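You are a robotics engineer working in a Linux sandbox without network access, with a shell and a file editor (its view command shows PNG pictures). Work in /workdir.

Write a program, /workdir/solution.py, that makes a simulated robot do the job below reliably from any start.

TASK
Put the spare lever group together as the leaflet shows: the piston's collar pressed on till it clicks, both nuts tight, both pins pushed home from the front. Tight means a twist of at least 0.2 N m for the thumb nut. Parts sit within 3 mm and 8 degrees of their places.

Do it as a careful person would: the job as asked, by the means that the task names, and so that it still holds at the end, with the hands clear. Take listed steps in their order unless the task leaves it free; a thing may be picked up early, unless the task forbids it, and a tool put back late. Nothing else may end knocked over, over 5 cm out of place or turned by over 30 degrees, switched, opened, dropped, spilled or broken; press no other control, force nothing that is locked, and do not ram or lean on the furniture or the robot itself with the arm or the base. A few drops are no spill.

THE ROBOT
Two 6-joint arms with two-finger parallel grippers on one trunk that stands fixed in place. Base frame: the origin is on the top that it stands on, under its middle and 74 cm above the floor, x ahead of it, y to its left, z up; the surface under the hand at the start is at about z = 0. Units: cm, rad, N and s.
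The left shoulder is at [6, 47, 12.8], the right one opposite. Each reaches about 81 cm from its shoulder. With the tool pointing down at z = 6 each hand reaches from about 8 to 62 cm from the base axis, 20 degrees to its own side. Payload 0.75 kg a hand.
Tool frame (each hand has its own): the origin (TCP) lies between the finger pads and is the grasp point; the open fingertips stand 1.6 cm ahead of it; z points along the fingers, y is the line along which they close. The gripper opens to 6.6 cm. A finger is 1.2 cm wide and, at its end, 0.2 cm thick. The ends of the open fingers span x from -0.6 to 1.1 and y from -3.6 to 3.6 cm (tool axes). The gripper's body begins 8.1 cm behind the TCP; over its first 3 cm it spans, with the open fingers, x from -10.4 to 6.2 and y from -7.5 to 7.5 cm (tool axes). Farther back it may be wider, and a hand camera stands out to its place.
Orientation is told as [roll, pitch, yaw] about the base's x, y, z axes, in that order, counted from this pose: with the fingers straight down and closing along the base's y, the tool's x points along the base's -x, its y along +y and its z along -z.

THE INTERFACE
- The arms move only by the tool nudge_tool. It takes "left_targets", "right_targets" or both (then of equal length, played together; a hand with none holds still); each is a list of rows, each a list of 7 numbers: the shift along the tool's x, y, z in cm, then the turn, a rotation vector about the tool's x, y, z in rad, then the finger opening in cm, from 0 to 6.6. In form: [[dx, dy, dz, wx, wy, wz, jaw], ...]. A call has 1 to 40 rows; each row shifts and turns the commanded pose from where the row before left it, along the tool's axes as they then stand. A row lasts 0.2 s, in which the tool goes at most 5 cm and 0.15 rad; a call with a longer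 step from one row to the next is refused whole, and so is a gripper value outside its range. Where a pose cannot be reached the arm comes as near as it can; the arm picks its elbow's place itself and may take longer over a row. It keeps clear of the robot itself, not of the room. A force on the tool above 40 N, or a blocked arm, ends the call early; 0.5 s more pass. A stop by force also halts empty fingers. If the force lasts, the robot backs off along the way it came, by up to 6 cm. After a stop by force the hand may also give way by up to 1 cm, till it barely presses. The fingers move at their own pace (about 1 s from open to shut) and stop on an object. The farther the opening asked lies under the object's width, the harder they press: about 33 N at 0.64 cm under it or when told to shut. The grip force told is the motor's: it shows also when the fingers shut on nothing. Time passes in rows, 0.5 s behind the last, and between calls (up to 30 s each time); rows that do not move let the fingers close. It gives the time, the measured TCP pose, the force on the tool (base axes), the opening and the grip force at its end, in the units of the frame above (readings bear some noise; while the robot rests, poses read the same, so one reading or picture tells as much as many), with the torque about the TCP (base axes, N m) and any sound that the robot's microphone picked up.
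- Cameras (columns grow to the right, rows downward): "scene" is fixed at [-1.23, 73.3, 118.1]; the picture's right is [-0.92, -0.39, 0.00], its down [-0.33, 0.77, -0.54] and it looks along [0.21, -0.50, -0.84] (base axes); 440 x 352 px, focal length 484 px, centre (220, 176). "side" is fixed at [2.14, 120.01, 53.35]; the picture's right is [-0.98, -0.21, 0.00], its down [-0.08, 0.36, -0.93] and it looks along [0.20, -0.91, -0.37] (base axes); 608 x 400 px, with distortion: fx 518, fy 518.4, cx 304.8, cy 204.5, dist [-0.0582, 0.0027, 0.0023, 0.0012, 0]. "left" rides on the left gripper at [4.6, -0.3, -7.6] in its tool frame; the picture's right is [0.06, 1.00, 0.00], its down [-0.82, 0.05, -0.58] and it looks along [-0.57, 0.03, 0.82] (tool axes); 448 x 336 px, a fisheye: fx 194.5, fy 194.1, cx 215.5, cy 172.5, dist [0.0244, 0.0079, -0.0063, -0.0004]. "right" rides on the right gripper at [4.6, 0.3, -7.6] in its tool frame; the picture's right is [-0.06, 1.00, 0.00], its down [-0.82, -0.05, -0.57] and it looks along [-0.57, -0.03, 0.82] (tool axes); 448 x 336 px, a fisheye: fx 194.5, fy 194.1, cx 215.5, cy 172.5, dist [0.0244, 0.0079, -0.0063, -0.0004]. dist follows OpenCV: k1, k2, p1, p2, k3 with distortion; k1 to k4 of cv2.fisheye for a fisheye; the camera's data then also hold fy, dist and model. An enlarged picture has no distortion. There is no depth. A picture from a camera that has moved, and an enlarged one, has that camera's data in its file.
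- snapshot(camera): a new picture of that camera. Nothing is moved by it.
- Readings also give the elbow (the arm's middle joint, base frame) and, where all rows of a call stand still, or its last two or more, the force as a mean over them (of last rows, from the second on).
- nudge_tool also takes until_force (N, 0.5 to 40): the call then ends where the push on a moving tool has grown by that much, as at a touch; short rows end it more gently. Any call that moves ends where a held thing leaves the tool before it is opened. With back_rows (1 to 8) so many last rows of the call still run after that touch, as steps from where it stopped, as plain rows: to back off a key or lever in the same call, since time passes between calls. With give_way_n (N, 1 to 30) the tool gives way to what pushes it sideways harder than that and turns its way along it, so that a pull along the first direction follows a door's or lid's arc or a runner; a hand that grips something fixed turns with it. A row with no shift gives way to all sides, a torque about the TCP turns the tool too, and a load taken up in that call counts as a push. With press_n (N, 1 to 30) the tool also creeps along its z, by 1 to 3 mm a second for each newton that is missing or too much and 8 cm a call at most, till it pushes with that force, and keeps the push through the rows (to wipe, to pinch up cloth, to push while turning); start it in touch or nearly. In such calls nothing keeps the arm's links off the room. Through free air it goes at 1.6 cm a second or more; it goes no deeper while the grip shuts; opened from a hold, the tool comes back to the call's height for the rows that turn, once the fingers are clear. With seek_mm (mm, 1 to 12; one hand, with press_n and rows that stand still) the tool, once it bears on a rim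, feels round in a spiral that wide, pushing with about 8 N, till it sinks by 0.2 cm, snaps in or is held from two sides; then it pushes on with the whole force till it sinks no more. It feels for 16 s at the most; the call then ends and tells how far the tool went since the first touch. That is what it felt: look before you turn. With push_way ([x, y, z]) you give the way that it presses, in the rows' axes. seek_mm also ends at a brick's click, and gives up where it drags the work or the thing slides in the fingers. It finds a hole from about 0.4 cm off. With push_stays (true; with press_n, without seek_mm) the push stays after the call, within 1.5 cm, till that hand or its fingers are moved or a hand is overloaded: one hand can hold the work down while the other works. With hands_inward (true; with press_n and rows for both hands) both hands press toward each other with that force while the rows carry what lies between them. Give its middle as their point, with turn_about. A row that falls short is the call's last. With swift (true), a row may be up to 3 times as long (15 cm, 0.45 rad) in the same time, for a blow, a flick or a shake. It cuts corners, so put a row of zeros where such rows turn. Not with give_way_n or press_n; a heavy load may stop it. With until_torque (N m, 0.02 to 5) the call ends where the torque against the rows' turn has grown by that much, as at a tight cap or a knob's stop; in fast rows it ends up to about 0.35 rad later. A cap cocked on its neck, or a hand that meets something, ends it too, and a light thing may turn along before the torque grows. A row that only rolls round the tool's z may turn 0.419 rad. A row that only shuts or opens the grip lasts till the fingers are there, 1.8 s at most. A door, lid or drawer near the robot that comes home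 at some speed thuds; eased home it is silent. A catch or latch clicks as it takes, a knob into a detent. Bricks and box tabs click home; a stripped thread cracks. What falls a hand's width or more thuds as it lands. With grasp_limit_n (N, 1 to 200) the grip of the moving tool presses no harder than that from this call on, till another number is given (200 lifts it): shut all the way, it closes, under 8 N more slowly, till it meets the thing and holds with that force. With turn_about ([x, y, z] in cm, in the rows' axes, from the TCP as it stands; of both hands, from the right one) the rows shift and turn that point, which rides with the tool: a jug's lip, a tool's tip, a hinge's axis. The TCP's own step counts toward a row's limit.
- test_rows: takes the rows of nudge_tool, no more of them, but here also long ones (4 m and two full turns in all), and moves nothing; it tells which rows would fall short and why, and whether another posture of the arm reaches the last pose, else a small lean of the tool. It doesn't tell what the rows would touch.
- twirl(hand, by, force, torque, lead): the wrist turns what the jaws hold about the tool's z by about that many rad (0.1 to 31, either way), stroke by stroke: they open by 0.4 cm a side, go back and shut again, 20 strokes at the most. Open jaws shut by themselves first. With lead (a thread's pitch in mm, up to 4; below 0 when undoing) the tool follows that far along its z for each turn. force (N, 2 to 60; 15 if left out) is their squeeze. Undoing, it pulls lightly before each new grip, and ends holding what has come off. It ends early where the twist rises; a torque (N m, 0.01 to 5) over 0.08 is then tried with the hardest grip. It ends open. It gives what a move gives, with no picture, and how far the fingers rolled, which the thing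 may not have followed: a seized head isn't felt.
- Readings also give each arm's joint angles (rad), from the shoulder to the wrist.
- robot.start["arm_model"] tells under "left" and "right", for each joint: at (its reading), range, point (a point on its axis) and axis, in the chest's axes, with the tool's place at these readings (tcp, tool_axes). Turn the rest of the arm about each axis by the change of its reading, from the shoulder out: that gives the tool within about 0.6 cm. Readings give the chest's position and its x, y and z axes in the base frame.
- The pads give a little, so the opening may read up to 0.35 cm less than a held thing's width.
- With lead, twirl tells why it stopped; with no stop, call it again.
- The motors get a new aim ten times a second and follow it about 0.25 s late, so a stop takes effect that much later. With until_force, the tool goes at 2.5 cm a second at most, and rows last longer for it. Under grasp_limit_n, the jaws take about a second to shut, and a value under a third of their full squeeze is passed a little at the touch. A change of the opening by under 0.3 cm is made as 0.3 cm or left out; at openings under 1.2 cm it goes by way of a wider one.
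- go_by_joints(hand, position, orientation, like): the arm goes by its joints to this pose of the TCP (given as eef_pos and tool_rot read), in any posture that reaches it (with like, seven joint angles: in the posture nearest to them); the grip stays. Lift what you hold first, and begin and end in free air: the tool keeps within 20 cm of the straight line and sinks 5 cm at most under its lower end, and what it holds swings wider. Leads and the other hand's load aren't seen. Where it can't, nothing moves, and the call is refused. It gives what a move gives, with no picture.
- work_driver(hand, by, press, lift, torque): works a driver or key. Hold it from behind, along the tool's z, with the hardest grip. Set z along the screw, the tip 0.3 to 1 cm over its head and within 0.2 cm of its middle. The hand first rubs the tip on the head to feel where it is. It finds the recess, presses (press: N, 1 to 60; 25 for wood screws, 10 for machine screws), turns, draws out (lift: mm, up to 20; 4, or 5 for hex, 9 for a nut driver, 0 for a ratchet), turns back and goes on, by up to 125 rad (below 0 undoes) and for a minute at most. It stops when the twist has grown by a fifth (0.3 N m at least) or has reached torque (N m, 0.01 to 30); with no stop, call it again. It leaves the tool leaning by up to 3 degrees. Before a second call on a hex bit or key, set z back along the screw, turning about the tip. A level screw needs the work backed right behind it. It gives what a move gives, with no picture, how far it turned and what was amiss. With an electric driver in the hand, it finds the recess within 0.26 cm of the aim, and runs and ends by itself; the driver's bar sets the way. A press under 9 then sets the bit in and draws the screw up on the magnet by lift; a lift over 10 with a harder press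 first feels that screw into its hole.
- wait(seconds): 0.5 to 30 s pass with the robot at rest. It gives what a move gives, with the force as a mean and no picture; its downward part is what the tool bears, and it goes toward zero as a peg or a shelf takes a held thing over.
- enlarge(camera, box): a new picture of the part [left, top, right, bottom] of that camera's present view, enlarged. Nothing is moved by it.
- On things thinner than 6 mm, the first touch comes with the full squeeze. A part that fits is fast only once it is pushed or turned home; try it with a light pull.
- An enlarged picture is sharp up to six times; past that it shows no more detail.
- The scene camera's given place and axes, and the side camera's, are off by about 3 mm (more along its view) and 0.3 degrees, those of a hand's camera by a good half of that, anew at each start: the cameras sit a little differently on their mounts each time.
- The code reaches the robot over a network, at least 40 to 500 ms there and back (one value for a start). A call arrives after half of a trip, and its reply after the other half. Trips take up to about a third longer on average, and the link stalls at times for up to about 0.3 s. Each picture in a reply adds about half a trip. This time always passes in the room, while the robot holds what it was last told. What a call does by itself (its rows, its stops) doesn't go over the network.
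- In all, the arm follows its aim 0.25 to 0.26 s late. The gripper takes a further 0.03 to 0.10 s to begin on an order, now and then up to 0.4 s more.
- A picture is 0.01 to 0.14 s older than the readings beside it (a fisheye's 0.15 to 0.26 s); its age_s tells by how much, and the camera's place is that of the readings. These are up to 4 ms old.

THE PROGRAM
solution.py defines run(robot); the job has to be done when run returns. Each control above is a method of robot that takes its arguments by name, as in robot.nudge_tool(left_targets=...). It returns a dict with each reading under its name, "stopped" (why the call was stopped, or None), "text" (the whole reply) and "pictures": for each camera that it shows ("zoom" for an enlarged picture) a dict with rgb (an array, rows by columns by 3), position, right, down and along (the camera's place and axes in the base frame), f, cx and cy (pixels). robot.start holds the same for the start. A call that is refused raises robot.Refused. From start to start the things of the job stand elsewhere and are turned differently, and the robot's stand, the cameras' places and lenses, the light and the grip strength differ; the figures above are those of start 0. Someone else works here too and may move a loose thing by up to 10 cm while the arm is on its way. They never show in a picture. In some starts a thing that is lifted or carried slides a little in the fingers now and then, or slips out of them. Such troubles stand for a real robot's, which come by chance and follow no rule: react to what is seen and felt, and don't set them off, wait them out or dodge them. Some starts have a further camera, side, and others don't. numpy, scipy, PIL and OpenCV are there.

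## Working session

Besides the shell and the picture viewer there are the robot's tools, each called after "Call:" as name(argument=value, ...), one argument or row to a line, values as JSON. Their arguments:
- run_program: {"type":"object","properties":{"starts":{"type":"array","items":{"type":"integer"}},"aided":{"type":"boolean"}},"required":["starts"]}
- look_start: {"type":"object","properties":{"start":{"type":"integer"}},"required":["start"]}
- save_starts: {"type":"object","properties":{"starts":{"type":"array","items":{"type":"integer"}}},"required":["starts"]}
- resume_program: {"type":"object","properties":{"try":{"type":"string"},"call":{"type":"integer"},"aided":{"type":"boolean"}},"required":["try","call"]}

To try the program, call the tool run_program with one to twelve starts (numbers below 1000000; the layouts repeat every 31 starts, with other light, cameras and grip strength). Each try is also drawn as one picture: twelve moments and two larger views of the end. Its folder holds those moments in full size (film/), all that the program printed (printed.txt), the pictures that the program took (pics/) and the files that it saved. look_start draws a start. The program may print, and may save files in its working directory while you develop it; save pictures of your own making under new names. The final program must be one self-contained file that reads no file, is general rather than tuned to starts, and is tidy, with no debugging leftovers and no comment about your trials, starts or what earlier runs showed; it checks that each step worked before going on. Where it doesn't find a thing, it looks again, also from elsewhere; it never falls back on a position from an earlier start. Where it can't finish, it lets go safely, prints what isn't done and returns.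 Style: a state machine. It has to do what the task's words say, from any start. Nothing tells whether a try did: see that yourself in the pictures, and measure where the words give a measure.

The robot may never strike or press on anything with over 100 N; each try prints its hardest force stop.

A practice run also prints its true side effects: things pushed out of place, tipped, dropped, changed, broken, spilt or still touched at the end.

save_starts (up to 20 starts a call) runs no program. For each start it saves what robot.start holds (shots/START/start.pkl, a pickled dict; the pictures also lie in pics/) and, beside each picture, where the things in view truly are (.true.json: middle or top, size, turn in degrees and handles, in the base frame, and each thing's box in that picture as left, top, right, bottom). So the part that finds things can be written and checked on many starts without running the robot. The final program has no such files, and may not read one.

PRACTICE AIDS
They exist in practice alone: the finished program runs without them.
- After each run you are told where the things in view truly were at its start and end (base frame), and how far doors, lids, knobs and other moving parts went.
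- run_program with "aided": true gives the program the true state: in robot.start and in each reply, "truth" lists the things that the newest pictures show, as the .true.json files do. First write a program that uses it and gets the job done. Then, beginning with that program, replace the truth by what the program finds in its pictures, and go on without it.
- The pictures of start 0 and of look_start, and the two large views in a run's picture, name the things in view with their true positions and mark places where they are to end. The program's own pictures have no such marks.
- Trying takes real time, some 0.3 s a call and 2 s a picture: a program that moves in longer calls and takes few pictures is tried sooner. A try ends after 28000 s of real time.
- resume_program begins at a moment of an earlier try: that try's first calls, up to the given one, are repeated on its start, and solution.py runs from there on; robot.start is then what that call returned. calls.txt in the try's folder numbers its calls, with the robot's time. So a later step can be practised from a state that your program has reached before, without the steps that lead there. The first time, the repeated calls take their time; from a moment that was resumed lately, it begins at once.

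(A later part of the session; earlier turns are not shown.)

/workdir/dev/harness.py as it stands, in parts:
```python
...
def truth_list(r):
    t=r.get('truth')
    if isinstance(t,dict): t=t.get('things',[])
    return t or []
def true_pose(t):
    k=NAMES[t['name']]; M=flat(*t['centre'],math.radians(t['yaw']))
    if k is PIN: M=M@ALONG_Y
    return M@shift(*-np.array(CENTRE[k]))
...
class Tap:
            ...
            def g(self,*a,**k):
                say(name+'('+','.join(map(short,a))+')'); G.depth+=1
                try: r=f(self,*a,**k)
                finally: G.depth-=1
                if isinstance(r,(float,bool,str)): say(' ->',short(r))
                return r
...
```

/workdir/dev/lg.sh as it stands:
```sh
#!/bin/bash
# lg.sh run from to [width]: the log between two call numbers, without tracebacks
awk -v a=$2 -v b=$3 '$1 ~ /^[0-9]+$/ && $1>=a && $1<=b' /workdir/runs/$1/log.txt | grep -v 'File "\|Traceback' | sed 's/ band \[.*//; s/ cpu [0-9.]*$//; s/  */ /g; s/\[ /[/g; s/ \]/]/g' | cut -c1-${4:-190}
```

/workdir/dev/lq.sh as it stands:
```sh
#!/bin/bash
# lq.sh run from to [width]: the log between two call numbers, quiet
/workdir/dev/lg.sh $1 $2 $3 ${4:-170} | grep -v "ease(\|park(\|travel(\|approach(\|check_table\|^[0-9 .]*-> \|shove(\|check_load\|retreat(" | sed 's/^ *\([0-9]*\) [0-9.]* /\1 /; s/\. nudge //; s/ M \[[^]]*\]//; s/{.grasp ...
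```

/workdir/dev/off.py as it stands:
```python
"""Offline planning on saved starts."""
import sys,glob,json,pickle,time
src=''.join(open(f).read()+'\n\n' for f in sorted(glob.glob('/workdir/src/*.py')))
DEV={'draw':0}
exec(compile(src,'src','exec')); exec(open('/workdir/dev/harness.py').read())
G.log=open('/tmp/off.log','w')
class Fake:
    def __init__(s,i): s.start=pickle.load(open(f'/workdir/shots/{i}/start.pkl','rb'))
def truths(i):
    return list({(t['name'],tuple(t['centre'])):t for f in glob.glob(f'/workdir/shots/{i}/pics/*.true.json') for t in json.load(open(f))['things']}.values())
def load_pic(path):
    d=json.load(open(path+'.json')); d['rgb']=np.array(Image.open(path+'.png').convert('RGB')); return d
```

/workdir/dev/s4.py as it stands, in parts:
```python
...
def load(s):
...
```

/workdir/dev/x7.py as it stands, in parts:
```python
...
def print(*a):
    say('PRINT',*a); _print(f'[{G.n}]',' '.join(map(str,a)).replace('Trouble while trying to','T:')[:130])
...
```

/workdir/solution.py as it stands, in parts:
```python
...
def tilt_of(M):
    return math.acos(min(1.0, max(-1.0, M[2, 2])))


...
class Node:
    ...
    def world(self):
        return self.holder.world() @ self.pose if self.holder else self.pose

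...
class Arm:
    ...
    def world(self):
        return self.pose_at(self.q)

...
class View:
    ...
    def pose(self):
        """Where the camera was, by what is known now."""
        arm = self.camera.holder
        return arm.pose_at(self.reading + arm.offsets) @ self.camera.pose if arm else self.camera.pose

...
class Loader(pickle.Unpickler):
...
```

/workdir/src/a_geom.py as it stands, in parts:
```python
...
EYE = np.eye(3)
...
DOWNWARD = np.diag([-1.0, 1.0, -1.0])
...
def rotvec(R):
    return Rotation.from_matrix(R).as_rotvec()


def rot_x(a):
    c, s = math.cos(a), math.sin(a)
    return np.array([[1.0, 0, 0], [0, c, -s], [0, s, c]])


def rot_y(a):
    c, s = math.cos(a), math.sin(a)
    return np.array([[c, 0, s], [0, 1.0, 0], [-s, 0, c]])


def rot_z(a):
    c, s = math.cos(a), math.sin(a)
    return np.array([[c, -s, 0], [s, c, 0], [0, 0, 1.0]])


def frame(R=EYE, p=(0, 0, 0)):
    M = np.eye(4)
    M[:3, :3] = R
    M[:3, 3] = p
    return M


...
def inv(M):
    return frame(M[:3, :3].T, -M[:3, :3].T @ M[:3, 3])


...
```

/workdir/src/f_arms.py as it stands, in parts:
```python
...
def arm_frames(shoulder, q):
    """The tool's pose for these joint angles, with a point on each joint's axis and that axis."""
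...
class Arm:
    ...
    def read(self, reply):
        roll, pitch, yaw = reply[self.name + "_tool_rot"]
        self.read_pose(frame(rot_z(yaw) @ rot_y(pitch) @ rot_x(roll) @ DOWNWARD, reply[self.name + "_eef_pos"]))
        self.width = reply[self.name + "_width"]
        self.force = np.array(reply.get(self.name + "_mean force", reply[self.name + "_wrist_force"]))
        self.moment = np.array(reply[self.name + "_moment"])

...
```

View /tmp/m.png

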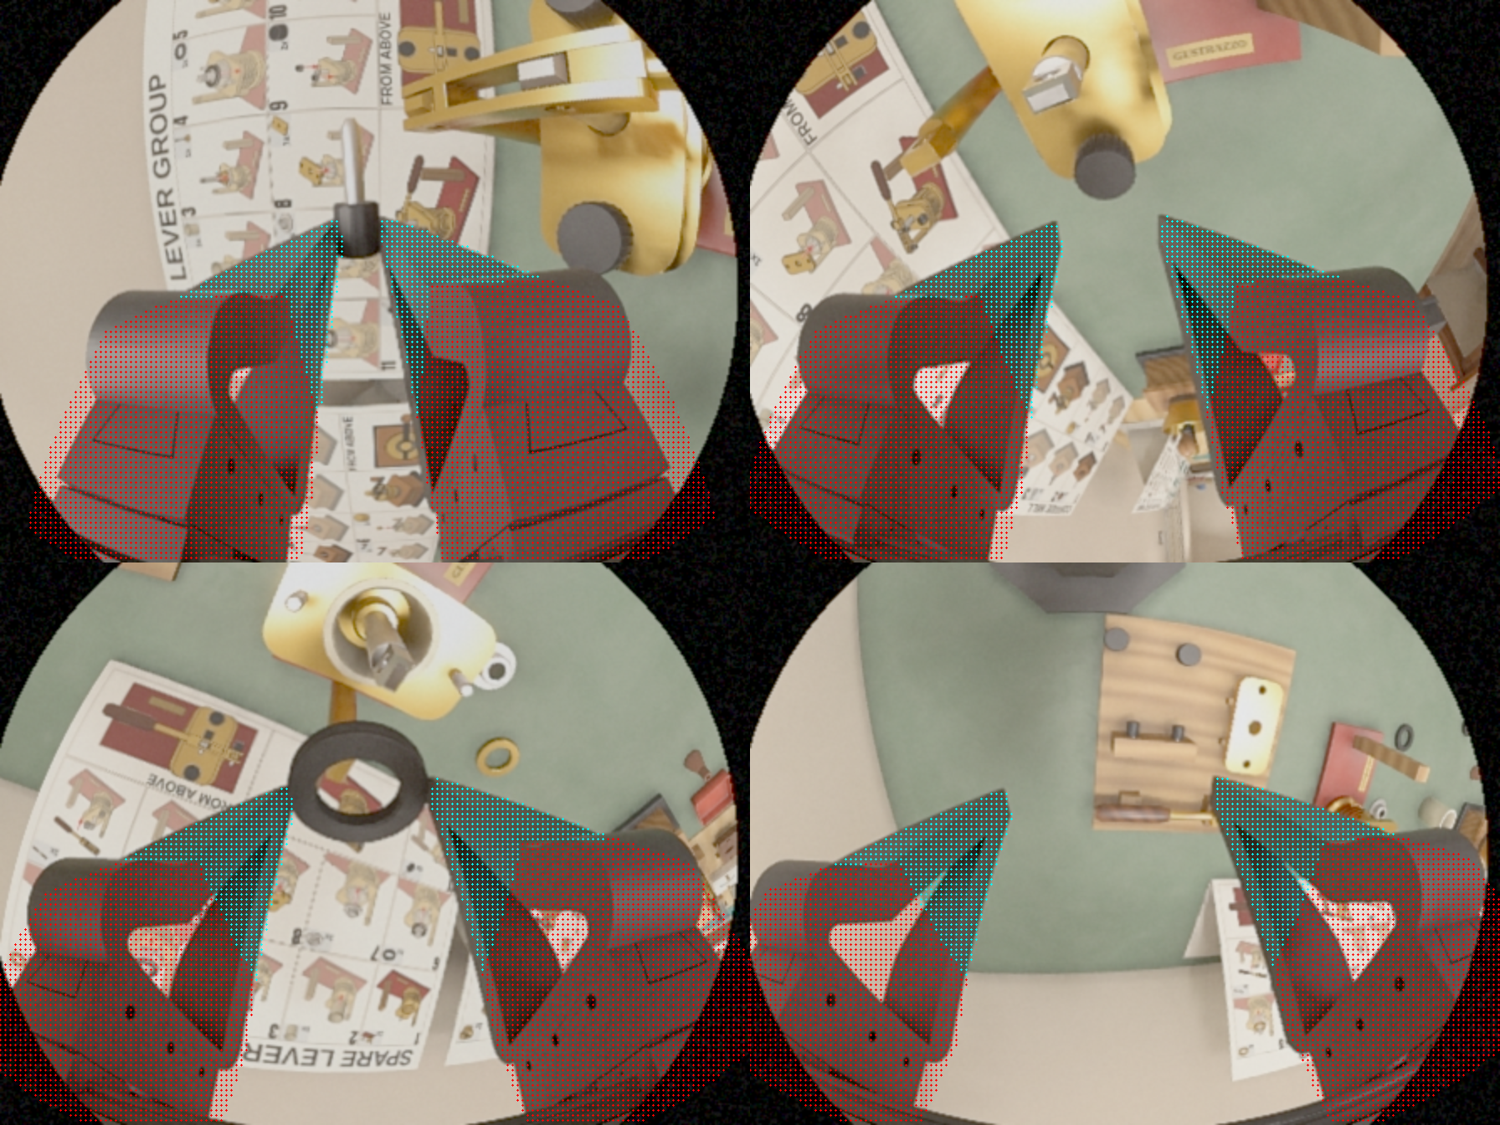

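```bash
cd /workdir; grep -a -n "STATE.*lever on" runs/045_start27/log.txt | head -8 | cut -c1-100; n=$(grep -a "STATE fit | put the lever" runs/045_start27/log.txt | sed -n 2p | awk '{print $1}'); dev/lq.sh 045_start27 $n $((n+22)) 190; cat > dev/lv.py <<'E'
exec(open('/workdir/dev/off.py').read())
for run in sys.argv[1:]:
    last=None; H=None; out=[]
    for n,name,k,r in pickle.load(open(f'/workdir/runs/{run}/calls.pkl','rb')):
        T={t['name']:t for t in truth_list(r)}
        if 'spare group head' in T: H=true_pose(T['spare group head'])
        if 'hand lever' in T and H is not None:
            L=inv(H)@true_pose(T['hand lever']); v=tuple(L[:3,3].round(2))
            if abs(v[2]-14.8)<1.5 and abs(v[0])<1.5 and v!=last: out.append(f'{n}:{v[0]:.2f},{v[1]:.2f},{v[2]-14.8:.2f}'); last=v
    print(run,' '.join(out[:14]))
E
python3 dev/lv.py 045_start27 045_start3 045_start4 045_start8 045_start12 045_start17 045_start26
```

```text
1324: 663 1059.5  STATE fetch | put the lever on | real 835 cpu 54
1355: 680 1087.1  STATE fit | put the lever on | real 848 cpu 56
1388: 696 1116.7  STATE check | put the lever on | real 870 cpu 57
1392: 697 1116.7  STATE fetch | put the lever on | real 871 cpu 58
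1431: 720 1152.6  STATE fit | put the lever on | real 895 cpu 63
1463: 735 1173.9  STATE check | put the lever on | real 911 cpu 64
1467: 736 1173.9  STATE fetch | put the lever on | real 912 cpu 64
1496: 751 1190.2  STATE fit | put the lever on | real 923 cpu 66
720 see lever OK score 0.74 n 505 chi 0.7 off [0.01 -0.13 -0.09] [-0.9 -0.1 -0.1] sd 0.23 err [0.14 0.23 -0.23] tilt 9.0/9 yaw 175.5/175.0
720 PLAN left cost 1.17 grip 0.64 home
720 STATE fit | put the lever on | real 895
720 bring(left,_,_)
722 l 3 pos [27.64 -0.37 19.7] F [-5.2 13.3 -7.3] w 1.63 33.2 
723 see lever OK score 0.72 n 509 chi 1.1 off [0. 0. -0.01] [0.1 0.4 0.1] sd 0.08 err [0.15 0.15 -0.16] tilt 0.5/2 yaw 176.7/177.0
723 see group head OK score 0.75 n 122 chi 1.5 off [-0.03 0.03 0.07] [0. -0.1 -0.2] sd 0.13 err [0.04 0.19 0.01] tilt 0.1/0 yaw 177.1/177.0
723 see piston OK score 0.65 n 25 chi 0.5 off [0.02 0.01 0.] [0.1 -0.1 0.1] sd 0.07 err [0.12 0.17 0.] tilt 0.1/0 yaw 177.0/175.0
724 l 3 pos [27.73 -0.37 18.01] F [0.5 -3.5 1.8] w 1.63 33.2 
724 settled across 0.12 along 0.02 turn 0.1
725 see lever OK score 0.70 n 512 chi 0.2 off [0. -0. 0.] [0. 0.1 0.] sd 0.08 err [0.18 0.16 -0.12] tilt 0.4/1 yaw 177.1/177.0
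725 see group head OK score 0.76 n 113 chi 1.4 off [-0.03 -0.04 0.02] [0. 0. -0.2] sd 0.06 err [0.05 0.17 0.01] tilt 0.1/0 yaw 177.2/177.0
725 see piston OK score 0.57 n 33 chi 0.2 off [0. 0.02 -0.01] [0.1 -0. 0.2] sd 0.07 err [0.12 0.18 0.01] tilt 0.1/0 yaw 176.8/175.0
726 l 2 pos [27.78 -0.32 17.54] F [1.3 -2.7 2.8] w 1.63 33.0 
727 l 2 pos [27.57 -0.34 17.49] F [-0.6 0.9 -2.3] w 1.63 32.7 
727 settled across 0.07 along -0.07 turn 0.4
728 l 4 pos [27.58 -0.44 16.77] F [0.9 -0.7 3.8] w 1.63 33.0 
729 l 2 pos [27.65 -0.34 16.24] F [5.1 -15.2 0.6] w 1.63 33.4 
730 l 4 pos [27.61 -0.33 15.62] F [3.8 -14.5 2.8] w 1.63 33.2 
731 l 2 pos [27.61 -0.37 15.63] F [-2.5 10.1 -2.8] w 1.63 32.4 
732 l 2 pos [27.63 -0.39 15.61] F [-3.4 6.6 -2.1] w 1.63 32.8 
732 let_go(left,_,_)
733 l 1 pos [27.63 -0.36 15.61] F [1.8 -3.9 0.2] w 1.63 33.4 
734 l 3 g200 pos [27.64 -0.39 15.57] F [-1. 4.1 -1.4] w 2.53 0.0 
734 withdraw(left,_)
735 l 9 pos [27.57 -0.41 21.02] F [-4.6 14.2 -6.2] w 2.53 0.0 
735 STATE check | put the lever on | real 911
736 see group head OK score 0.76 n 154 chi 1.8 off [-0.04 0.01 0.05] [-0. -0.2 0.1] sd 0.07 err [0.06 0.16 0.01] tilt 0.1/0 yaw 177.1/177.0
736 see lever OK score 0.71 n 414 chi 4.6 off [0.03 0.26 0.21] [-0.5 1. 0.3] sd 0.30 err [0.11 0.12 -0.07] tilt 1.2/0 yaw 177.1/177.0
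736 PRINT The lever is not in its place; taking it again.
736 STATE fetch | put the lever on | real 912
736 take(lever,_)
737 l 1 pos [27.58 -0.42 21.03] F [0.4 -1.7 0.7] w 3.14 0.1 
739 l 2 pos [27.84 -0.44 23.51] F [3. -7.6 1.2] w 3.14 0.0 
739 sight(left,group head)
740 see group head OK score 0.77 n 223 chi 0.9 off [-0.01 -0.07 -0.02] [0.1 -0.1 0.1] sd 0.12 err [0.1 0.15 0.01] tilt 0.1/0 yaw 177.1/177.0
740 sight(left,lever)
741 see lever OK score 0.73 n 434 chi 0.8 off [0. 0.05 0.02] [0.1 0.3 0.1] sd 0.12 err [0.1 0.1 -0.09] tilt 1.5/0 yaw 177.1/177.0
742 l 7 pos [27.95 -0.22 18.51] F [4.6 -14. 3.5] w 3.14 0.1 
742 settled across 0.19 along -0.30 turn 0.4
742 sight(left,lever)
045_start27 690:0.20,-0.32,1.40 691:0.30,-0.31,1.10 692:0.30,-0.22,1.20 693:0.20,-0.22,1.10 695:0.21,-0.33,0.80 716:0.42,-0.42,1.10 728:0.48,0.00,1.40 729:0.48,-0.00,0.80 730:0.48,-0.00,0.20 731:0.48,-0.00,0.30 732:0.48,-0.00,0.20 734:0.38,-0.01,0.00 763:0.38,-0.01,1.20 764:0.48,-0.00,0.70
045_start3 782:0.08,0.07,0.90 783:0.08,0.07,0.70 784:0.08,0.07,0.10 786:0.08,0.07,0.00 851:0.18,0.07,0.00 853:0.08,0.07,0.00 854:-0.02,0.08,0.00 858:-0.02,0.18,0.00 859:-0.02,0.08,0.00
045_start4 735:-0.10,0.01,1.30 736:-0.12,0.10,1.30 737:-0.12,0.01,1.30 739:-0.12,0.10,0.00 780:-0.02,0.12,0.00 821:-0.12,0.10,0.00 824:-0.02,0.12,0.00 830:-0.02,0.03,0.00 832:-0.12,0.01,0.00 833:-0.02,0.03,0.00
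045_start8 708:0.16,0.02,1.20 709:0.16,0.02,1.10 710:0.16,0.02,0.50 711:0.12,-0.07,0.00 753:0.16,0.02,0.50 754:0.16,0.02,0.40 755:0.16,0.02,0.50 756:0.16,0.02,0.40 757:0.22,-0.11,0.50 759:0.25,-0.01,0.50 760:0.16,0.02,0.50 783:0.22,-0.11,0.50 784:0.25,-0.01,0.50 785:0.16,0.02,0.40
045_start12 849:0.16,0.07,1.40 850:0.13,-0.03,0.60 851:0.13,-0.03,0.50 852:0.16,0.07,0.30 853:0.13,-0.03,0.10 854:0.13,-0.03,0.00
045_start17 819:0.18,-0.13,1.10 820:0.08,-0.13,0.40 821:0.18,-0.03,0.20 823:0.18,-0.03,0.00 865:0.08,-0.03,0.00 871:-0.02,-0.02,0.00 889:-0.02,-0.12,0.00 891:-0.02,-0.02,0.00 892:-0.02,-0.02,0.10 893:-0.02,-0.12,0.00 906:-0.02,-0.02,0.00 915:-0.02,-0.12,0.00 949:-0.02,-0.02,0.00 958:-0.02,-0.12,0.00
045_start26 852:-0.01,-0.03,1.20 853:0.08,0.08,0.60 854:-0.01,-0.03,0.10 856:-0.01,-0.03,0.00 897:-0.02,0.07,0.00 940:0.08,0.08,0.00 943:0.07,0.09,0.00
```

```bash
cd /workdir; python3 - <<'E'
import pickle
for n,name,k,r in pickle.load(open('/workdir/runs/045_start27/calls.pkl','rb')):
    if 722<=n<=736 or 757<=n<=768:
        t=r.get('truth'); t=t.get('things',[]) if isinstance(t,dict) else t or []
        print(n,name[:5],r.get('left_eef_pos'),r.get('left_tool_rot'),[(x['name'][:6],x['centre'],x['yaw'],x['tilt']) for x in t if x['name'] in ('hand lever','spare group head','piston')])
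E
```

```text
722 nudge [27.64, -0.37, 19.7] [0.017, 0.335, 3.122] [('spare ', [27.1, -0.5, 7.9], 177.0, 0), ('piston', [31.0, -0.7, 9.4], 175.0, 0), ('hand l', [25.2, -0.4, 19.2], 177.0, 2)]
723 enlar None None [('spare ', [27.1, -0.5, 7.9], 177.0, 0), ('piston', [31.0, -0.7, 9.4], 175.0, 0), ('hand l', [25.2, -0.4, 19.2], 177.0, 2)]
724 nudge [27.73, -0.37, 18.01] [0.011, 0.331, 3.128] [('spare ', [27.1, -0.5, 7.9], 177.0, 0), ('piston', [31.0, -0.7, 9.4], 175.0, 0), ('hand l', [25.3, -0.4, 17.5], 177.0, 1)]
725 enlar None None [('spare ', [27.1, -0.5, 7.9], 177.0, 0), ('piston', [31.0, -0.7, 9.4], 175.0, 0), ('hand l', [25.3, -0.4, 17.5], 177.0, 1)]
726 nudge [27.78, -0.32, 17.54] [0.002, 0.332, 3.128] [('spare ', [27.1, -0.5, 7.9], 177.0, 0), ('piston', [31.0, -0.7, 9.4], 175.0, 0), ('hand l', [25.4, -0.3, 17.1], 177.0, 1)]
727 nudge [27.57, -0.34, 17.49] [0.004, 0.325, 3.128] [('spare ', [27.1, -0.5, 7.9], 177.0, 0), ('piston', [31.0, -0.7, 9.4], 175.0, 0), ('hand l', [25.2, -0.4, 17.0], 177.0, 1)]
728 nudge [27.58, -0.44, 16.77] [0.005, 0.325, 3.133] [('spare ', [27.1, -0.5, 7.9], 177.0, 0), ('piston', [31.0, -0.7, 9.4], 175.0, 0), ('hand l', [25.2, -0.5, 16.2], 178.0, 1)]
729 nudge [27.65, -0.34, 16.24] [0.0, 0.328, 3.123] [('spare ', [27.1, -0.5, 7.9], 177.0, 0), ('piston', [31.0, -0.7, 9.4], 175.0, 0), ('hand l', [25.2, -0.4, 15.6], 177.0, 3)]
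730 nudge [27.61, -0.33, 15.62] [0.008, 0.33, 3.124] [('spare ', [27.1, -0.5, 7.9], 177.0, 0), ('piston', [31.0, -0.7, 9.4], 175.0, 0), ('hand l', [25.2, -0.4, 15.0], 177.0, 2)]
731 nudge [27.61, -0.37, 15.63] [0.01, 0.33, 3.124] [('spare ', [27.1, -0.5, 7.9], 177.0, 0), ('piston', [31.0, -0.7, 9.4], 175.0, 0), ('hand l', [25.2, -0.4, 15.1], 177.0, 2)]
732 nudge [27.63, -0.39, 15.61] [0.005, 0.328, 3.124] [('spare ', [27.1, -0.5, 7.9], 177.0, 0), ('piston', [31.0, -0.7, 9.4], 175.0, 0), ('hand l', [25.2, -0.4, 15.0], 177.0, 2)]
733 nudge [27.63, -0.36, 15.61] [0.002, 0.328, 3.122] [('spare ', [27.1, -0.5, 7.9], 177.0, 0), ('piston', [31.0, -0.7, 9.4], 175.0, 0), ('hand l', [25.2, -0.4, 15.0], 177.0, 2)]
734 nudge [27.64, -0.39, 15.57] [0.003, 0.328, 3.122] [('spare ', [27.1, -0.5, 7.9], 177.0, 0), ('piston', [31.0, -0.7, 9.4], 175.0, 0), ('hand l', [25.3, -0.4, 14.8], 177.0, 0)]
735 nudge [27.57, -0.41, 21.02] [0.004, 0.325, 3.122] [('spare ', [27.1, -0.5, 7.9], 177.0, 0), ('piston', [31.0, -0.7, 9.4], 175.0, 0), ('hand l', [25.3, -0.4, 14.8], 177.0, 0)]
736 enlar None None [('spare ', [27.1, -0.5, 7.9], 177.0, 0), ('piston', [31.0, -0.7, 9.4], 175.0, 0), ('hand l', [25.3, -0.4, 14.8], 177.0, 0)]
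757 enlar None None [('spare ', [27.1, -0.5, 7.9], 177.0, 0), ('piston', [31.0, -0.7, 9.4], 175.0, 0), ('hand l', [25.2, -0.3, 17.5], 177.0, 0)]
758 nudge [27.79, -0.43, 18.58] [0.016, 0.424, 3.122] [('spare ', [27.1, -0.5, 7.9], 177.0, 0), ('piston', [31.0, -0.7, 9.4], 175.0, 0), ('hand l', [25.3, -0.5, 17.3], 177.0, 0)]
759 nudge [27.76, -0.25, 18.07] [0.0, 0.419, 3.119] [('spare ', [27.1, -0.5, 7.9], 177.0, 0), ('piston', [31.0, -0.7, 9.4], 175.0, 0), ('hand l', [25.2, -0.3, 16.8], 177.0, 1)]
760 nudge [27.8, -0.35, 18.08] [0.005, 0.419, 3.119] [('spare ', [27.1, -0.5, 7.9], 177.0, 0), ('piston', [31.0, -0.7, 9.4], 175.0, 0), ('hand l', [25.2, -0.4, 16.8], 177.0, 0)]
761 nudge [27.76, -0.4, 18.23] [0.012, 0.422, 3.121] [('spare ', [27.1, -0.5, 7.9], 177.0, 0), ('piston', [31.0, -0.7, 9.4], 175.0, 0), ('hand l', [25.2, -0.4, 17.0], 177.0, 0)]
762 nudge [27.76, -0.44, 18.25] [0.014, 0.422, 3.121] [('spare ', [27.1, -0.5, 7.9], 177.0, 0), ('piston', [31.0, -0.7, 9.4], 175.0, 0), ('hand l', [25.2, -0.5, 17.0], 177.0, 0)]
763 nudge [27.83, -0.34, 17.31] [0.005, 0.422, 3.119] [('spare ', [27.1, -0.5, 7.9], 177.0, 0), ('piston', [31.0, -0.7, 9.4], 175.0, 0), ('hand l', [25.3, -0.4, 16.0], 177.0, 0)]
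764 nudge [27.75, -0.34, 16.74] [0.003, 0.419, 3.116] [('spare ', [27.1, -0.5, 7.9], 177.0, 0), ('piston', [31.0, -0.7, 9.4], 175.0, 0), ('hand l', [25.2, -0.4, 15.5], 177.0, 0)]
765 nudge [27.76, -0.36, 16.29] [0.005, 0.419, 3.121] [('spare ', [27.1, -0.5, 7.9], 177.0, 0), ('piston', [31.0, -0.7, 9.4], 175.0, 0), ('hand l', [25.2, -0.4, 15.0], 177.0, 0)]
766 nudge [27.78, -0.38, 16.25] [0.005, 0.419, 3.123] [('spare ', [27.1, -0.5, 7.9], 177.0, 0), ('piston', [31.0, -0.7, 9.4], 175.0, 0), ('hand l', [25.2, -0.4, 15.0], 178.0, 0)]
767 nudge [27.8, -0.36, 16.26] [0.005, 0.421, 3.122] [('spare ', [27.1, -0.5, 7.9], 177.0, 0), ('piston', [31.0, -0.7, 9.4], 175.0, 0), ('hand l', [25.2, -0.4, 14.8], 178.0, 0)]
768 nudge [27.72, -0.24, 20.94] [0.009, 0.417, 3.128] [('spare ', [27.1, -0.5, 7.9], 177.0, 0), ('piston', [31.0, -0.7, 9.4], 175.0, 0), ('hand l', [25.2, -0.4, 14.8], 178.0, 0)]
```

```bash
cd /workdir; sed -n 1,109p src/a_geom.py | grep -v '^$' | sed -n 1,100p; sed -n 60,140p dev/harness.py
```

```text
import itertools
import math
from functools import partial
import cv2
import numpy as np
from scipy import ndimage
from scipy.spatial import ConvexHull
from scipy.spatial.transform import Rotation
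# ---------------------------------------------------------------- geometry (cm, rad)
EYE = np.eye(3)
UP = np.array([0.0, 0.0, 1.0])
DOWNWARD = np.diag([-1.0, 1.0, -1.0])
CUBE = np.array(list(itertools.product((-1.0, 1.0), repeat=3)))
def rot(v):
    return cv2.Rodrigues(np.asarray(v, float).reshape(3, 1))[0]
def rotvec(R):
    return Rotation.from_matrix(R).as_rotvec()
def rot_x(a):
    c, s = math.cos(a), math.sin(a)
    return np.array([[1.0, 0, 0], [0, c, -s], [0, s, c]])
def rot_y(a):
    c, s = math.cos(a), math.sin(a)
    return np.array([[c, 0, s], [0, 1.0, 0], [-s, 0, c]])
def rot_z(a):
    c, s = math.cos(a), math.sin(a)
    return np.array([[c, -s, 0], [s, c, 0], [0, 0, 1.0]])
def frame(R=EYE, p=(0, 0, 0)):
    M = np.eye(4)
    M[:3, :3] = R
    M[:3, 3] = p
    return M
def shift(x=0.0, y=0.0, z=0.0):
    return frame(EYE, (x, y, z))
def flat(x, y, z=0.0, yaw=0.0):
    return frame(rot_z(yaw), (x, y, z))
def inv(M):
    return frame(M[:3, :3].T, -M[:3, :3].T @ M[:3, 3])
def carry(M, points):
    return np.asarray(points, float) @ M[:3, :3].T + M[:3, 3]
def yaw_of(M):
    return math.atan2(M[1, 0] - M[0, 1], M[0, 0] + M[1, 1])
def tilt_of(M):
    return math.acos(min(1.0, max(-1.0, M[2, 2])))
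def wrap(a, period=2 * math.pi):
    return (a + period / 2) % period - period / 2
def norm(v):
    return float(np.linalg.norm(v))
def unit(v):
    v = np.asarray(v, float)
    return v / np.maximum(np.linalg.norm(v, axis=-1, keepdims=True), 1e-12)
def skew(v):
    return np.array([[0, -v[2], v[1]], [v[2], 0, -v[0]], [-v[1], v[0], 0.0]])
def nudged(M, step):
    """The pose M shifted by step[:3] and turned by step[3:] about its origin, in its parent's axes."""
    return frame(rot(step[3:]) @ M[:3, :3], M[:3, 3] + step[:3])
def gap(M, goal):
    """The step for which nudged(M, step) is the goal."""
    return np.r_[goal[:3, 3] - M[:3, 3], rotvec(goal[:3, :3] @ M[:3, :3].T)]
def blend(A, B, t):
    return nudged(A, gap(A, B) * t)
def turn_onto(a, b):
    """The least rotation that takes the direction a to the direction b."""
    axis = np.cross(a, b)
    return rot(unit(axis) * math.atan2(norm(axis), float(np.dot(a, b))))
    if isinstance(a,(int,str,bool)): return str(a)
    return '_'
def traced(cls,*names):
    for name in names:
        if not hasattr(cls,name): continue
        def make(f,name):
            @functools.wraps(f)
            def g(self,*a,**k):
                say(name+'('+','.join(map(short,a))+')'); G.depth+=1
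                try: r=f(self,*a,**k)
                finally: G.depth-=1
                if isinstance(r,(float,bool,str)): say(' ->',short(r))
                return r
            return g
        setattr(cls,name,make(getattr(cls,name),name))
_locate=locate
def locate(*a,**k):
    G.fit=_locate(*a,**k); return G.fit
_measure=Cell.measure
def measure(self,pic,cam,thing,*a,**k):
    t0=time.process_time(); before=thing.world(); rel=self.belief.expect(cam,thing,thing.kind.radius); bl=self.blockers(cam,thing); G.fit=None
    fit=_measure(self,pic,cam,thing,*a,**k); f=fit or G.fit; sd=np.sqrt(np.diag(rel[1]))
    if f:
        off=gap(rel[0],f.pose)
        say('  see',thing.kind.name,'OK' if fit else 'REJECTED',f'score {f.score:.2f} n {f.count} chi {off@np.linalg.solve(rel[1],off):.1f} off',off[:3],np.degrees(off[3:]).round(1),f'sd {sd[:3].max():.2f}',versus(thing),f'cpu {time.process_time()-t0:.1f}')
    else: say('  see',thing.kind.name,'NONE')
    if DEV.get('draw',1):
        pic.over=draw(pic,thing.body(),f.pose if f else rel[0],bl,getattr(pic,'over',None),(0,255,255) if fit else (255,255,0))
        Image.fromarray(pic.over).save(f'v{G.n:04d}.jpg',quality=88)
    return fit
Cell.measure=measure
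_settle=Cell.settle
def settle(self,arm,goal,point=PINCH,way=-UP,*a,**k):
    r=_settle(self,arm,goal,point,way,*a,**k); m=self.miss(arm,goal,point,way)
    say(f'  settled across {m[0]:.2f} along {m[1]:.2f} turn {math.degrees(m[2]):.1f} band',np.degrees(arm.band)); return r
Cell.settle=settle
traced(Cell,'travel','ease')
traced(Hands,'take','bring','let_go','park','withdraw')
def checkpoint(obj,name):
    import types; m=sys.modules.setdefault(__name__,types.ModuleType(__name__)); m.__dict__.update(globals())
    pickle.dump((G.n,obj),open(f'ck_{name}.pkl','wb')); say('CHECKPOINT',name,G.n)
Kind.__reduce__=lambda k:(kind_named,(k.name,))
def kind_named(name): return next(k for k in NAMES.values() if k.name==name)
class Loader(pickle.Unpickler):
    def find_class(s,m,n): return globals()[n] if n in globals() and not m.startswith(('numpy','builtins')) else super().find_class(m,n)
def restore(path,tap):
    G.n,obj=Loader(open(path,'rb')).load(); return obj
def addat(cell,k,pose,cov,holder=None):
    t=cell.add(k); t.put(pose,cov,holder); return t
def aided_things(cell,truths):
    out={}
    for t in truths:
        k=NAMES.get(t['name'])
        if k and not any(norm(carry(x.world(),CENTRE[k])-t['centre'])<1 for x in out.get(k,[])):
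            cov=spread(0.15,0.02,0.003,0.02 if k.symmetry else 0.001) if k is not PIN else spread(.1,.1,.02,.02)
            out.setdefault(k,[]).append(addat(cell,k,true_pose(t),cov))
    if BOARD not in out: out[BOARD]=[addat(cell,BOARD,out[COVER][0].pose@inv(ON_BOARD[0][1]),spread(.2,.02,.003,.02))]
    return out
class BoxClutter:
    def __init__(s,truths):
        S=[]
        for t in truths:
            if t['name'] in NAMES: continue
            M=flat(*t['centre'],math.radians(t['yaw'])); x,y,z=np.array(t['size'])/2
            if 'leaflet' in t['name']: S.append(block(-x,x,-y+2,y,-z,z,at=M))
            else: S.append(block(-x,x,-y,y,-z,z,at=M))
        s.room=Room(S,table=False)
    def distance(s,p): return s.room.distance(p,10.)

_mf=Cell.measure_fingers
def measure_fingers(self,arm):
    G.fit=None; _mf(self,arm); f=G.fit
    say('  fingers',arm.name,f and f'score {f.score:.2f}','mount',gap(arm.camera.told,arm.camera.pose)*(1,1,1,57,57,57),'sd',np.sqrt(np.diag(self.belief.cov)[arm.camera.slot])[:3])
    if f and DEV.get('draw',1): Image.fromarray(draw(G.pic,finger_body(arm.width),f.pose,[])).save(f'v{G.n:04d}.jpg',quality=88)
Cell.measure_fingers=measure_fingers
_picture=Cell.picture
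def picture(self,*a,**k):
    G.pic=_picture(self,*a,**k); return G.pic
Cell.picture=picture
def finish():
    pickle.dump(G.calls,open('calls.pkl','wb'))
```

```bash
cd /workdir; grep -n "put the lever on" runs/045_start27/solution.py; cat > /tmp/b.py <<'E'
exec(open('/workdir/dev/off.py').read())
n,job=Loader(open('/workdir/runs/045_start27/ck_15.pkl','rb')).load()
s=job.steps[15]; print(s.text,s.place.pose[:3,3],s.place.holder.kind.name); H=s.place.holder; print(H.world(), s.place.world()[:3,3], s.place.world(2.2)[:3,3])
print(math.degrees(tilt_of(H.world())))
E
python3 /tmp/b.py; dev/lq.sh 045_start27 680 697 190
```

```text
2328:                       Step("put the lever on", lever, Place(head, shift(0.05, 0, PIVOT_Z), 2.6, 0.05, [1.8]), on_rod)]
put the lever on [ 0.05  0.   14.8 ] group head
[[-1.   -0.06  0.   31.23]
 [ 0.06 -1.    0.   -0.47]
 [ 0.    0.    1.    0.01]
 [ 0.    0.    0.    1.  ]] [31.2  -0.44 14.81] [31.2  -0.44 17.01]
0.11601121064189329
680 see lever OK score 0.77 n 530 chi 0.5 off [-0.01 0.03 -0.04] [0.2 0.4 -0.4] sd 0.14 err [0.08 0.01 0.06] tilt 0.6/1 yaw -88.8/-88.0
680 PLAN right cost 1.18 grip 0.64 home
680 STATE fit | put the lever on | real 848
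680 bring(right,_,_)
681 r 40 pos [35.45 -7.51 20.11] F [-5.4 -9.6 -5.7] w 1.6 32.9 
682 r 24 pos [31.27 0.31 21.35] F [-4.8 -12.4 -7.4] w 1.6 32.9 
684 r 4 pos [28.36 0.14 19.82] F [4.7 14.3 2.1] w 1.6 32.9 
685 see lever OK score 0.74 n 520 chi 0.1 off [0. 0. 0.] [0.2 0.1 0.] sd 0.08 err [0.27 0.33 -0.25] tilt 0.7/0 yaw 176.3/177.0
685 see group head OK score 0.76 n 128 chi 2.4 off [0.13 -0.05 0.11] [0.1 0.3 0.] sd 0.16 err [0.21 0.26 0.01] tilt 0.1/0 yaw 176.4/177.0
685 see piston REJECTED score 0.68 n 19 chi 0.4 off [0. 0.02 0.01] [0.1 0. 0.1] sd 0.08 err [0.3 0.21 0.01] tilt 0.1/0 yaw 176.4/177.0
686 r 3 pos [28.3 0.13 18.56] F [2.4 9.8 -0.1] w 1.6 32.9 
686 settled across 0.03 along -0.05 turn 0.5
687 see lever OK score 0.74 n 519 chi 0.0 off [-0. 0. 0.01] [-0. 0.1 0.] sd 0.08 err [0.18 0.34 -0.14] tilt 0.1/1 yaw 176.1/177.0
687 see group head OK score 0.77 n 125 chi 0.4 off [0.01 -0.01 0.01] [0. 0. 0.1] sd 0.07 err [0.21 0.27 0.01] tilt 0.1/0 yaw 176.4/177.0
687 see piston OK score 0.70 n 24 chi 0.2 off [-0. 0.01 0.01] [0.1 0.1 -0.] sd 0.08 err [0.29 0.22 0.] tilt 0.1/0 yaw 176.4/177.0
688 r 2 pos [28.32 0.17 18.45] F [2.2 8. -1.] w 1.6 33.2 
689 r 2 pos [28.32 0.12 18.2] F [-2.2 -5. -5.6] w 1.6 33.1 
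689 settled across 0.07 along 0.01 turn 0.7
690 r 4 pos [28.29 0.25 17.57] F [0.7 10. 8.7] w 1.63 33.5 
691 r 3 pos [28.25 0.26 17.47] F [1.9 10.3 8.2] w 1.63 33.4 
692 r 2 pos [28.28 0.24 17.48] F [-2.8 -4.7 -2.5] w 1.63 33.4 
693 r 4 pos [28.28 0.24 17.47] F [0.8 10.4 9.8] w 1.63 32.7 
693 let_go(right,_,_)
694 r 1 pos [28.28 0.25 17.47] F [1.5 8. 3.1] w 1.63 33.0 
695 r 3 g200 pos [28.28 0.24 17.47] F [1.6 6.7 2.3] w 2.53 0.1 
695 withdraw(right,_)
696 r 6 pos [28.35 0.19 21.07] F [-3. -11.1 -4.3] w 2.53 0.0 
696 STATE check | put the lever on | real 870
697 see group head OK score 0.67 n 203 chi 0.9 off [-0.03 0.02 -0.05] [0. -0.1 -0.] sd 0.07 err [0.19 0.25 0.01] tilt 0.1/0 yaw 176.4/177.0
697 see lever OK score 0.54 n 441 chi 25.6 off [-0.62 0.38 -0.12] [1.3 -3. 0.1] sd 0.30 err [0.09 0.44 -0.7] tilt 3.0/19 yaw 175.5/175.0
697 PRINT The lever is not in its place; taking it again.
697 STATE fetch | put the lever on | real 871
697 take(lever,_)
```

```bash
cd /workdir; cat > dev/ab.py <<'E'
exec(open('/workdir/dev/off.py').read())
def pose(p,h):
    roll,pitch,yaw=p[h+'_tool_rot']; return frame(rot_z(yaw)@rot_y(pitch)@rot_x(roll)@DOWNWARD,p[h+'_eef_pos'])
def cam(f):
    d=json.load(open(f)); u,_,vt=np.linalg.svd(np.array([d['right'],d['down'],d['along']],float).T); return frame(u@vt,d['position'])
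for run in sys.argv[1:]:
    n0,job=Loader(open(f'/workdir/runs/{run}/ck_00.pkl','rb')).load(); told={a.name:a.camera.told for a in job.cell.arms}
    C=pickle.load(open(f'/workdir/runs/{run}/calls.pkl','rb')); F=[f for f in sorted(glob.glob(f'/workdir/runs/{run}/pics/*.json'),key=lambda f:int(f.split('/')[-1].split('_')[0])) if '/000_' not in f and 'true' not in f]
    P=[c for c in C if c[1] in('snapshot','enlarge')]; print(run,len(F),len(P),{h:t[:3,3].round(3) for h,t in told.items()})
    it=iter(F); last=None; out={'left':[],'right':[]}
    for n,name,k,r in C:
        if name=='nudge_tool': last=r
        elif name in('snapshot','enlarge'):
            f=next(it,None)
            if f and k['camera'] in told and last:
                h=k['camera']; g=inv(pose(last,h))@cam(f)@inv(told[h]); out[h].append(np.r_[n,g[:3,3],np.degrees(rotvec(g[:3,:3]))])
    for h,o in out.items():
        o=np.array(o); print(h,'median',np.median(o[:,1:],0),'sd',o[:,1:].std(0)); 
        if '-v' in sys.argv[0]: print(o[::8])
E
python3 dev/ab.py 045_start27 045_start3 045_start4 045_start8 045_start12 045_start17 045_start26
```

```text
045_start27 711 711 {'left': array([ 4.81, -0.27, -7.56]), 'right': array([ 4.7 ,  0.34, -7.63])}
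left median [-0.32  0.   -0.08 -0.01 -0.16 -0.03] sd [0.08 0.05 0.04 0.06 0.07 0.04]
right median [-0.11 -0.01 -0.01 -0.02 -0.13 -0.04] sd [0.06 0.07 0.03 0.08 0.08 0.04]
045_start3 248 248 {'left': array([ 4.62, -0.34, -7.59]), 'right': array([ 4.7 ,  0.24, -7.62])}
left median [-0.03  0.01  0.   -0.05 -0.08 -0.05] sd [0.06 0.05 0.05 0.07 0.05 0.04]
right median [-0.02  0.04 -0.02  0.02 -0.01 -0.1 ] sd [0.05 0.06 0.03 0.05 0.05 0.05]
045_start4 207 207 {'left': array([ 4.71, -0.2 , -7.59]), 'right': array([ 4.62,  0.33, -7.63])}
left median [ 0.01 -0.07  0.01 -0.04  0.06  0.06] sd [0.06 0.06 0.02 0.06 0.05 0.04]
right median [ 0.01 -0.04  0.02 -0.06  0.05 -0.06] sd [0.04 0.05 0.03 0.05 0.05 0.04]
045_start8 240 240 {'left': array([ 4.78, -0.3 , -7.59]), 'right': array([ 4.71,  0.35, -7.63])}
left median [-0.09 -0.08 -0.02  0.05 -0.05 -0.01] sd [0.08 0.1  0.03 0.06 0.05 0.05]
right median [-0.11 -0.06 -0.01 -0.03 -0.05  0.03] sd [0.06 0.06 0.04 0.07 0.06 0.05]
045_start12 240 240 {'left': array([ 4.63, -0.42, -7.57]), 'right': array([ 4.7 ,  0.23, -7.65])}
left median [-0.09  0.09  0.01  0.12 -0.   -0.06] sd [0.08 0.07 0.02 0.06 0.06 0.04]
right median [ 0.    0.03 -0.   -0.07 -0.06  0.02] sd [0.04 0.06 0.04 0.05 0.05 0.06]
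045_start17 246 246 {'left': array([ 4.8 , -0.3 , -7.56]), 'right': array([ 4.73,  0.35, -7.66])}
left median [-0.08 -0.05 -0.01  0.02  0.06 -0.07] sd [0.07 0.1  0.03 0.05 0.07 0.04]
right median [-0.07 -0.02  0.02  0.05 -0.    0.04] sd [0.05 0.08 0.05 0.07 0.06 0.04]
045_start26 234 234 {'left': array([ 4.57, -0.39, -7.58]), 'right': array([ 4.73,  0.21, -7.64])}
left median [0.03 0.15 0.02 0.06 0.05 0.02] sd [0.08 0.09 0.03 0.06 0.06 0.05]
right median [-0.05  0.08 -0.01  0.1  -0.04  0.01] sd [0.04 0.06 0.04 0.07 0.06 0.04]
```

```bash
cd /workdir; cat >> dev/ab.py <<'E'
    it=iter(F); last=None; D={'left':[],'right':[]}
    for n,name,k,r in C:
        if name=='nudge_tool': last=r
        elif name in('snapshot','enlarge'):
            f=next(it,None)
            if f and k['camera'] in told and last:
                h=k['camera']; D[h].append((n,pose(last,h),cam(f),np.array(last[h+'_joint angles'])[[0,1,3,4,5,6]],name))
    for h,d in D.items():
        A=np.vstack([np.c_[T[:3,:3],EYE] for n,T,Cm,q,_ in d]); b=np.concatenate([Cm[:3,3]-T[:3,3] for n,T,Cm,q,_ in d])
        x=np.linalg.lstsq(A,b,rcond=None)[0]; print('  ',h,'tool',x[:3],'base',x[3:],'res',(A@x-b).reshape(-1,3).std(0))
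        sh=np.array([6,47 if h=='left' else -47,12.8])
        e=np.array([arm_frames(sh,q)[0][:3,3]-T[:3,3] for n,T,Cm,q,_ in d]); print('     FK(joints)-eef',e.mean(0),e.std(0))
        e=np.array([(inv(arm_frames(sh,q)[0])@Cm)[:3,3] for n,T,Cm,q,_ in d]); print('     cam in FK(joints)',e.mean(0),e.std(0))
        if len(sys.argv)==2:
            for n,T,Cm,q,nm in d[::len(d)//22]: print('     ',n,nm[:4],(inv(T)@Cm)[:3,3],q)
E
python3 dev/ab.py 045_start27; head -c 700 runs/045_start27/pics/000_left.json
```

```text
045_start27 711 711 {'left': array([ 4.81, -0.27, -7.56]), 'right': array([ 4.7 ,  0.34, -7.63])}
left median [-0.32  0.   -0.08 -0.01 -0.16 -0.03] sd [0.08 0.05 0.04 0.06 0.07 0.04]
right median [-0.11 -0.01 -0.01 -0.02 -0.13 -0.04] sd [0.06 0.07 0.03 0.08 0.08 0.04]
   left tool [ 4.64 -0.28 -7.61] base [-0.13 -0.01 -0.04] res [0.02 0.02 0.03]
     FK(joints)-eef [ 0.   89.73  0.  ] [ 0.03 16.72  0.04]
     cam in FK(joints) [  7.51  76.36 -10.3 ] [16.36 44.84  4.41]
      4 enla [ 4.8  -0.31 -7.57] [-0.01 -0.48  1.8   0.02  1.84 -0.02]
      67 snap [ 4.74 -0.38 -7.56] [ 0.69 -0.3   1.65  0.    1.8   0.02]
      216 enla [ 4.72 -0.41 -7.59] [ 0.58  0.    2.32  0.32  0.64 -0.95]
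      575 enla [ 4.76 -0.36 -7.56] [ 1.04  0.52  1.14 -0.    1.48  0.34]
      773 enla [ 4.52 -0.29 -7.64] [ 1.29  0.46  0.96 -0.4   1.55 -1.89]
      868 enla [ 4.52 -0.29 -7.75] [ 1.28  0.46  0.96 -0.39  1.55 -1.9 ]
      966 enla [ 4.51 -0.28 -7.64] [ 1.29  0.45  1.11 -0.39  1.42 -1.84]
      1073 enla [ 4.5  -0.28 -7.65] [ 1.28  0.46  1.08 -0.39  1.46 -1.85]
      1164 snap [ 4.51 -0.27 -7.64] [ 1.29  0.46  1.09 -0.39  1.45 -1.86]
      1260 enla [ 4.51 -0.27 -7.64] [ 1.28  0.47  1.04 -0.38  1.49 -1.9 ]
      1352 enla [ 4.51 -0.29 -7.62] [ 1.29  0.48  1.08 -0.38  1.47 -1.85]
      1457 enla [ 4.54 -0.31 -7.74] [ 1.29  0.47  1.03 -0.4   1.51 -1.88]
      1549 snap [ 4.51 -0.25 -7.64] [ 1.28  0.48  1.   -0.37  1.53 -1.9 ]
      1643 enla [ 4.54 -0.31 -7.74] [ 1.28  0.47  0.93 -0.39  1.58 -1.9 ]
      1739 enla [ 4.52 -0.29 -7.66] [ 1.29  0.46  0.95 -0.39  1.55 -1.9 ]
      1831 enla [ 4.5  -0.27 -7.64] [ 1.29  0.46  1.11 -0.39  1.43 -1.84]
      1933 enla [ 4.51 -0.26 -7.65] [ 1.29  0.46  1.07 -0.39  1.47 -1.85]
      2026 snap [ 4.51 -0.26 -7.62] [ 1.29  0.45  1.09 -0.39  1.45 -1.84]
      2116 enla [ 4.53 -0.27 -7.62] [ 1.29  0.46  1.05 -0.39  1.49 -1.88]
      2215 enla [ 4.49 -0.27 -7.62] [ 1.29  0.47  1.1  -0.38  1.44 -1.85]
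      2315 enla [ 4.5  -0.27 -7.63] [ 1.28  0.48  1.09 -0.37  1.46 -1.85]
      2419 enla [ 4.51 -0.28 -7.64] [ 1.29  0.47  1.03 -0.4   1.5  -1.87]
      2518 snap [ 4.5  -0.24 -7.64] [ 1.29  0.48  1.02 -0.39  1.51 -1.88]
   right tool [ 4.65  0.27 -7.61] base [-0.05  0.07  0.03] res [0.02 0.02 0.02]
     FK(joints)-eef [ 0. -0.  0.] [0.03 0.03 0.03]
     cam in FK(joints) [ 4.63  0.3  -7.63] [0.07 0.07 0.04]
      12 enla [ 4.7   0.36 -7.65] [-0.01 -0.48  1.8   0.01  1.84 -0.01]
      71 snap [ 4.71  0.35 -7.67] [-0.01 -0.5   1.8   0.    1.84 -0.01]
      81 enla [ 4.61  0.35 -7.63] [ 0.84  0.48  0.64 -0.01  2.03 -0.  ]
      86 snap [ 4.56  0.33 -7.63] [ 1.34 -0.23  1.59 -0.07  1.78  0.03]
      327 snap [ 4.6   0.35 -7.61] [ 1.19  0.58  0.82 -0.15  1.6   0.42]
      361 snap [ 4.72  0.37 -7.61] [0.84 0.19 1.51 0.18 1.68 0.81]
      366 enla [ 4.71  0.37 -7.62] [0.83 0.35 1.77 0.19 1.29 0.7 ]
      377 enla [ 4.71  0.21 -7.65] [1.01 0.33 1.28 0.11 1.25 2.59]
      393 snap [ 4.74  0.19 -7.61] [1.02 0.31 1.26 0.13 1.25 2.6 ]
      414 snap [ 4.64  0.35 -7.67] [ 0.75 -0.6   2.23 -0.06  1.48 -0.04]
      419 enla [ 4.63  0.34 -7.64] [ 0.78 -0.35  2.58 -0.07  0.91 -0.01]
      429 enla [ 4.58  0.33 -7.65] [ 1.07  0.5   1.09 -0.07  1.57 -0.46]
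      446 enla [ 4.58  0.31 -7.64] [ 1.06  0.47  1.07 -0.07  1.59 -0.47]
      465 enla [ 4.54  0.24 -7.61] [ 1.06  0.47  1.22 -0.07  1.44 -1.37]
      485 enla [ 4.56  0.26 -7.6 ] [ 1.05  0.48  1.22 -0.06  1.44 -1.37]
      501 enla [ 4.57  0.25 -7.65] [ 1.05  0.48  1.23 -0.06  1.44 -1.38]
      508 enla [ 4.57  0.32 -7.6 ] [ 0.9  -0.35  2.45  0.17  0.85 -0.82]
      520 snap [ 4.58  0.32 -7.63] [ 1.11  0.56  0.81 -0.01  1.44 -0.15]
      534 enla [ 4.58  0.35 -7.64] [ 1.12  0.6   1.02 -0.03  1.27 -0.15]
      623 enla [ 4.54  0.26 -7.64] [ 1.06  0.47  1.14 -0.07  1.54 -1.38]
      655 enla [ 4.63  0.19 -7.65] [ 1.24  0.53  0.95 -0.4   1.54 -1.86]
      669 enla [ 4.73  0.21 -7.57] [0.55 0.09 1.91 0.38 0.97 1.87]
      680 enla [ 4.73  0.2  -7.62] [0.55 0.14 1.96 0.4  0.89 1.84]
      687 enla [ 4.62  0.22 -7.68] [ 1.3   0.49  1.09 -0.46  1.47 -1.76]
{"position": [30.04, 6.62, 31.72], "right": [-0.0592, 0.9981, 0.0124], "down": [0.8224, 0.0417, 0.5673], "along": [0.5657, 0.0438, -0.8234], "f": 194.5, "cx": 215.5, "cy": 172.5, "fy": 194.1, "dist": [0.0244, 0.0079, -0.0063, -0.0004], "model": "fisheye", "age_s": 0.216}
```

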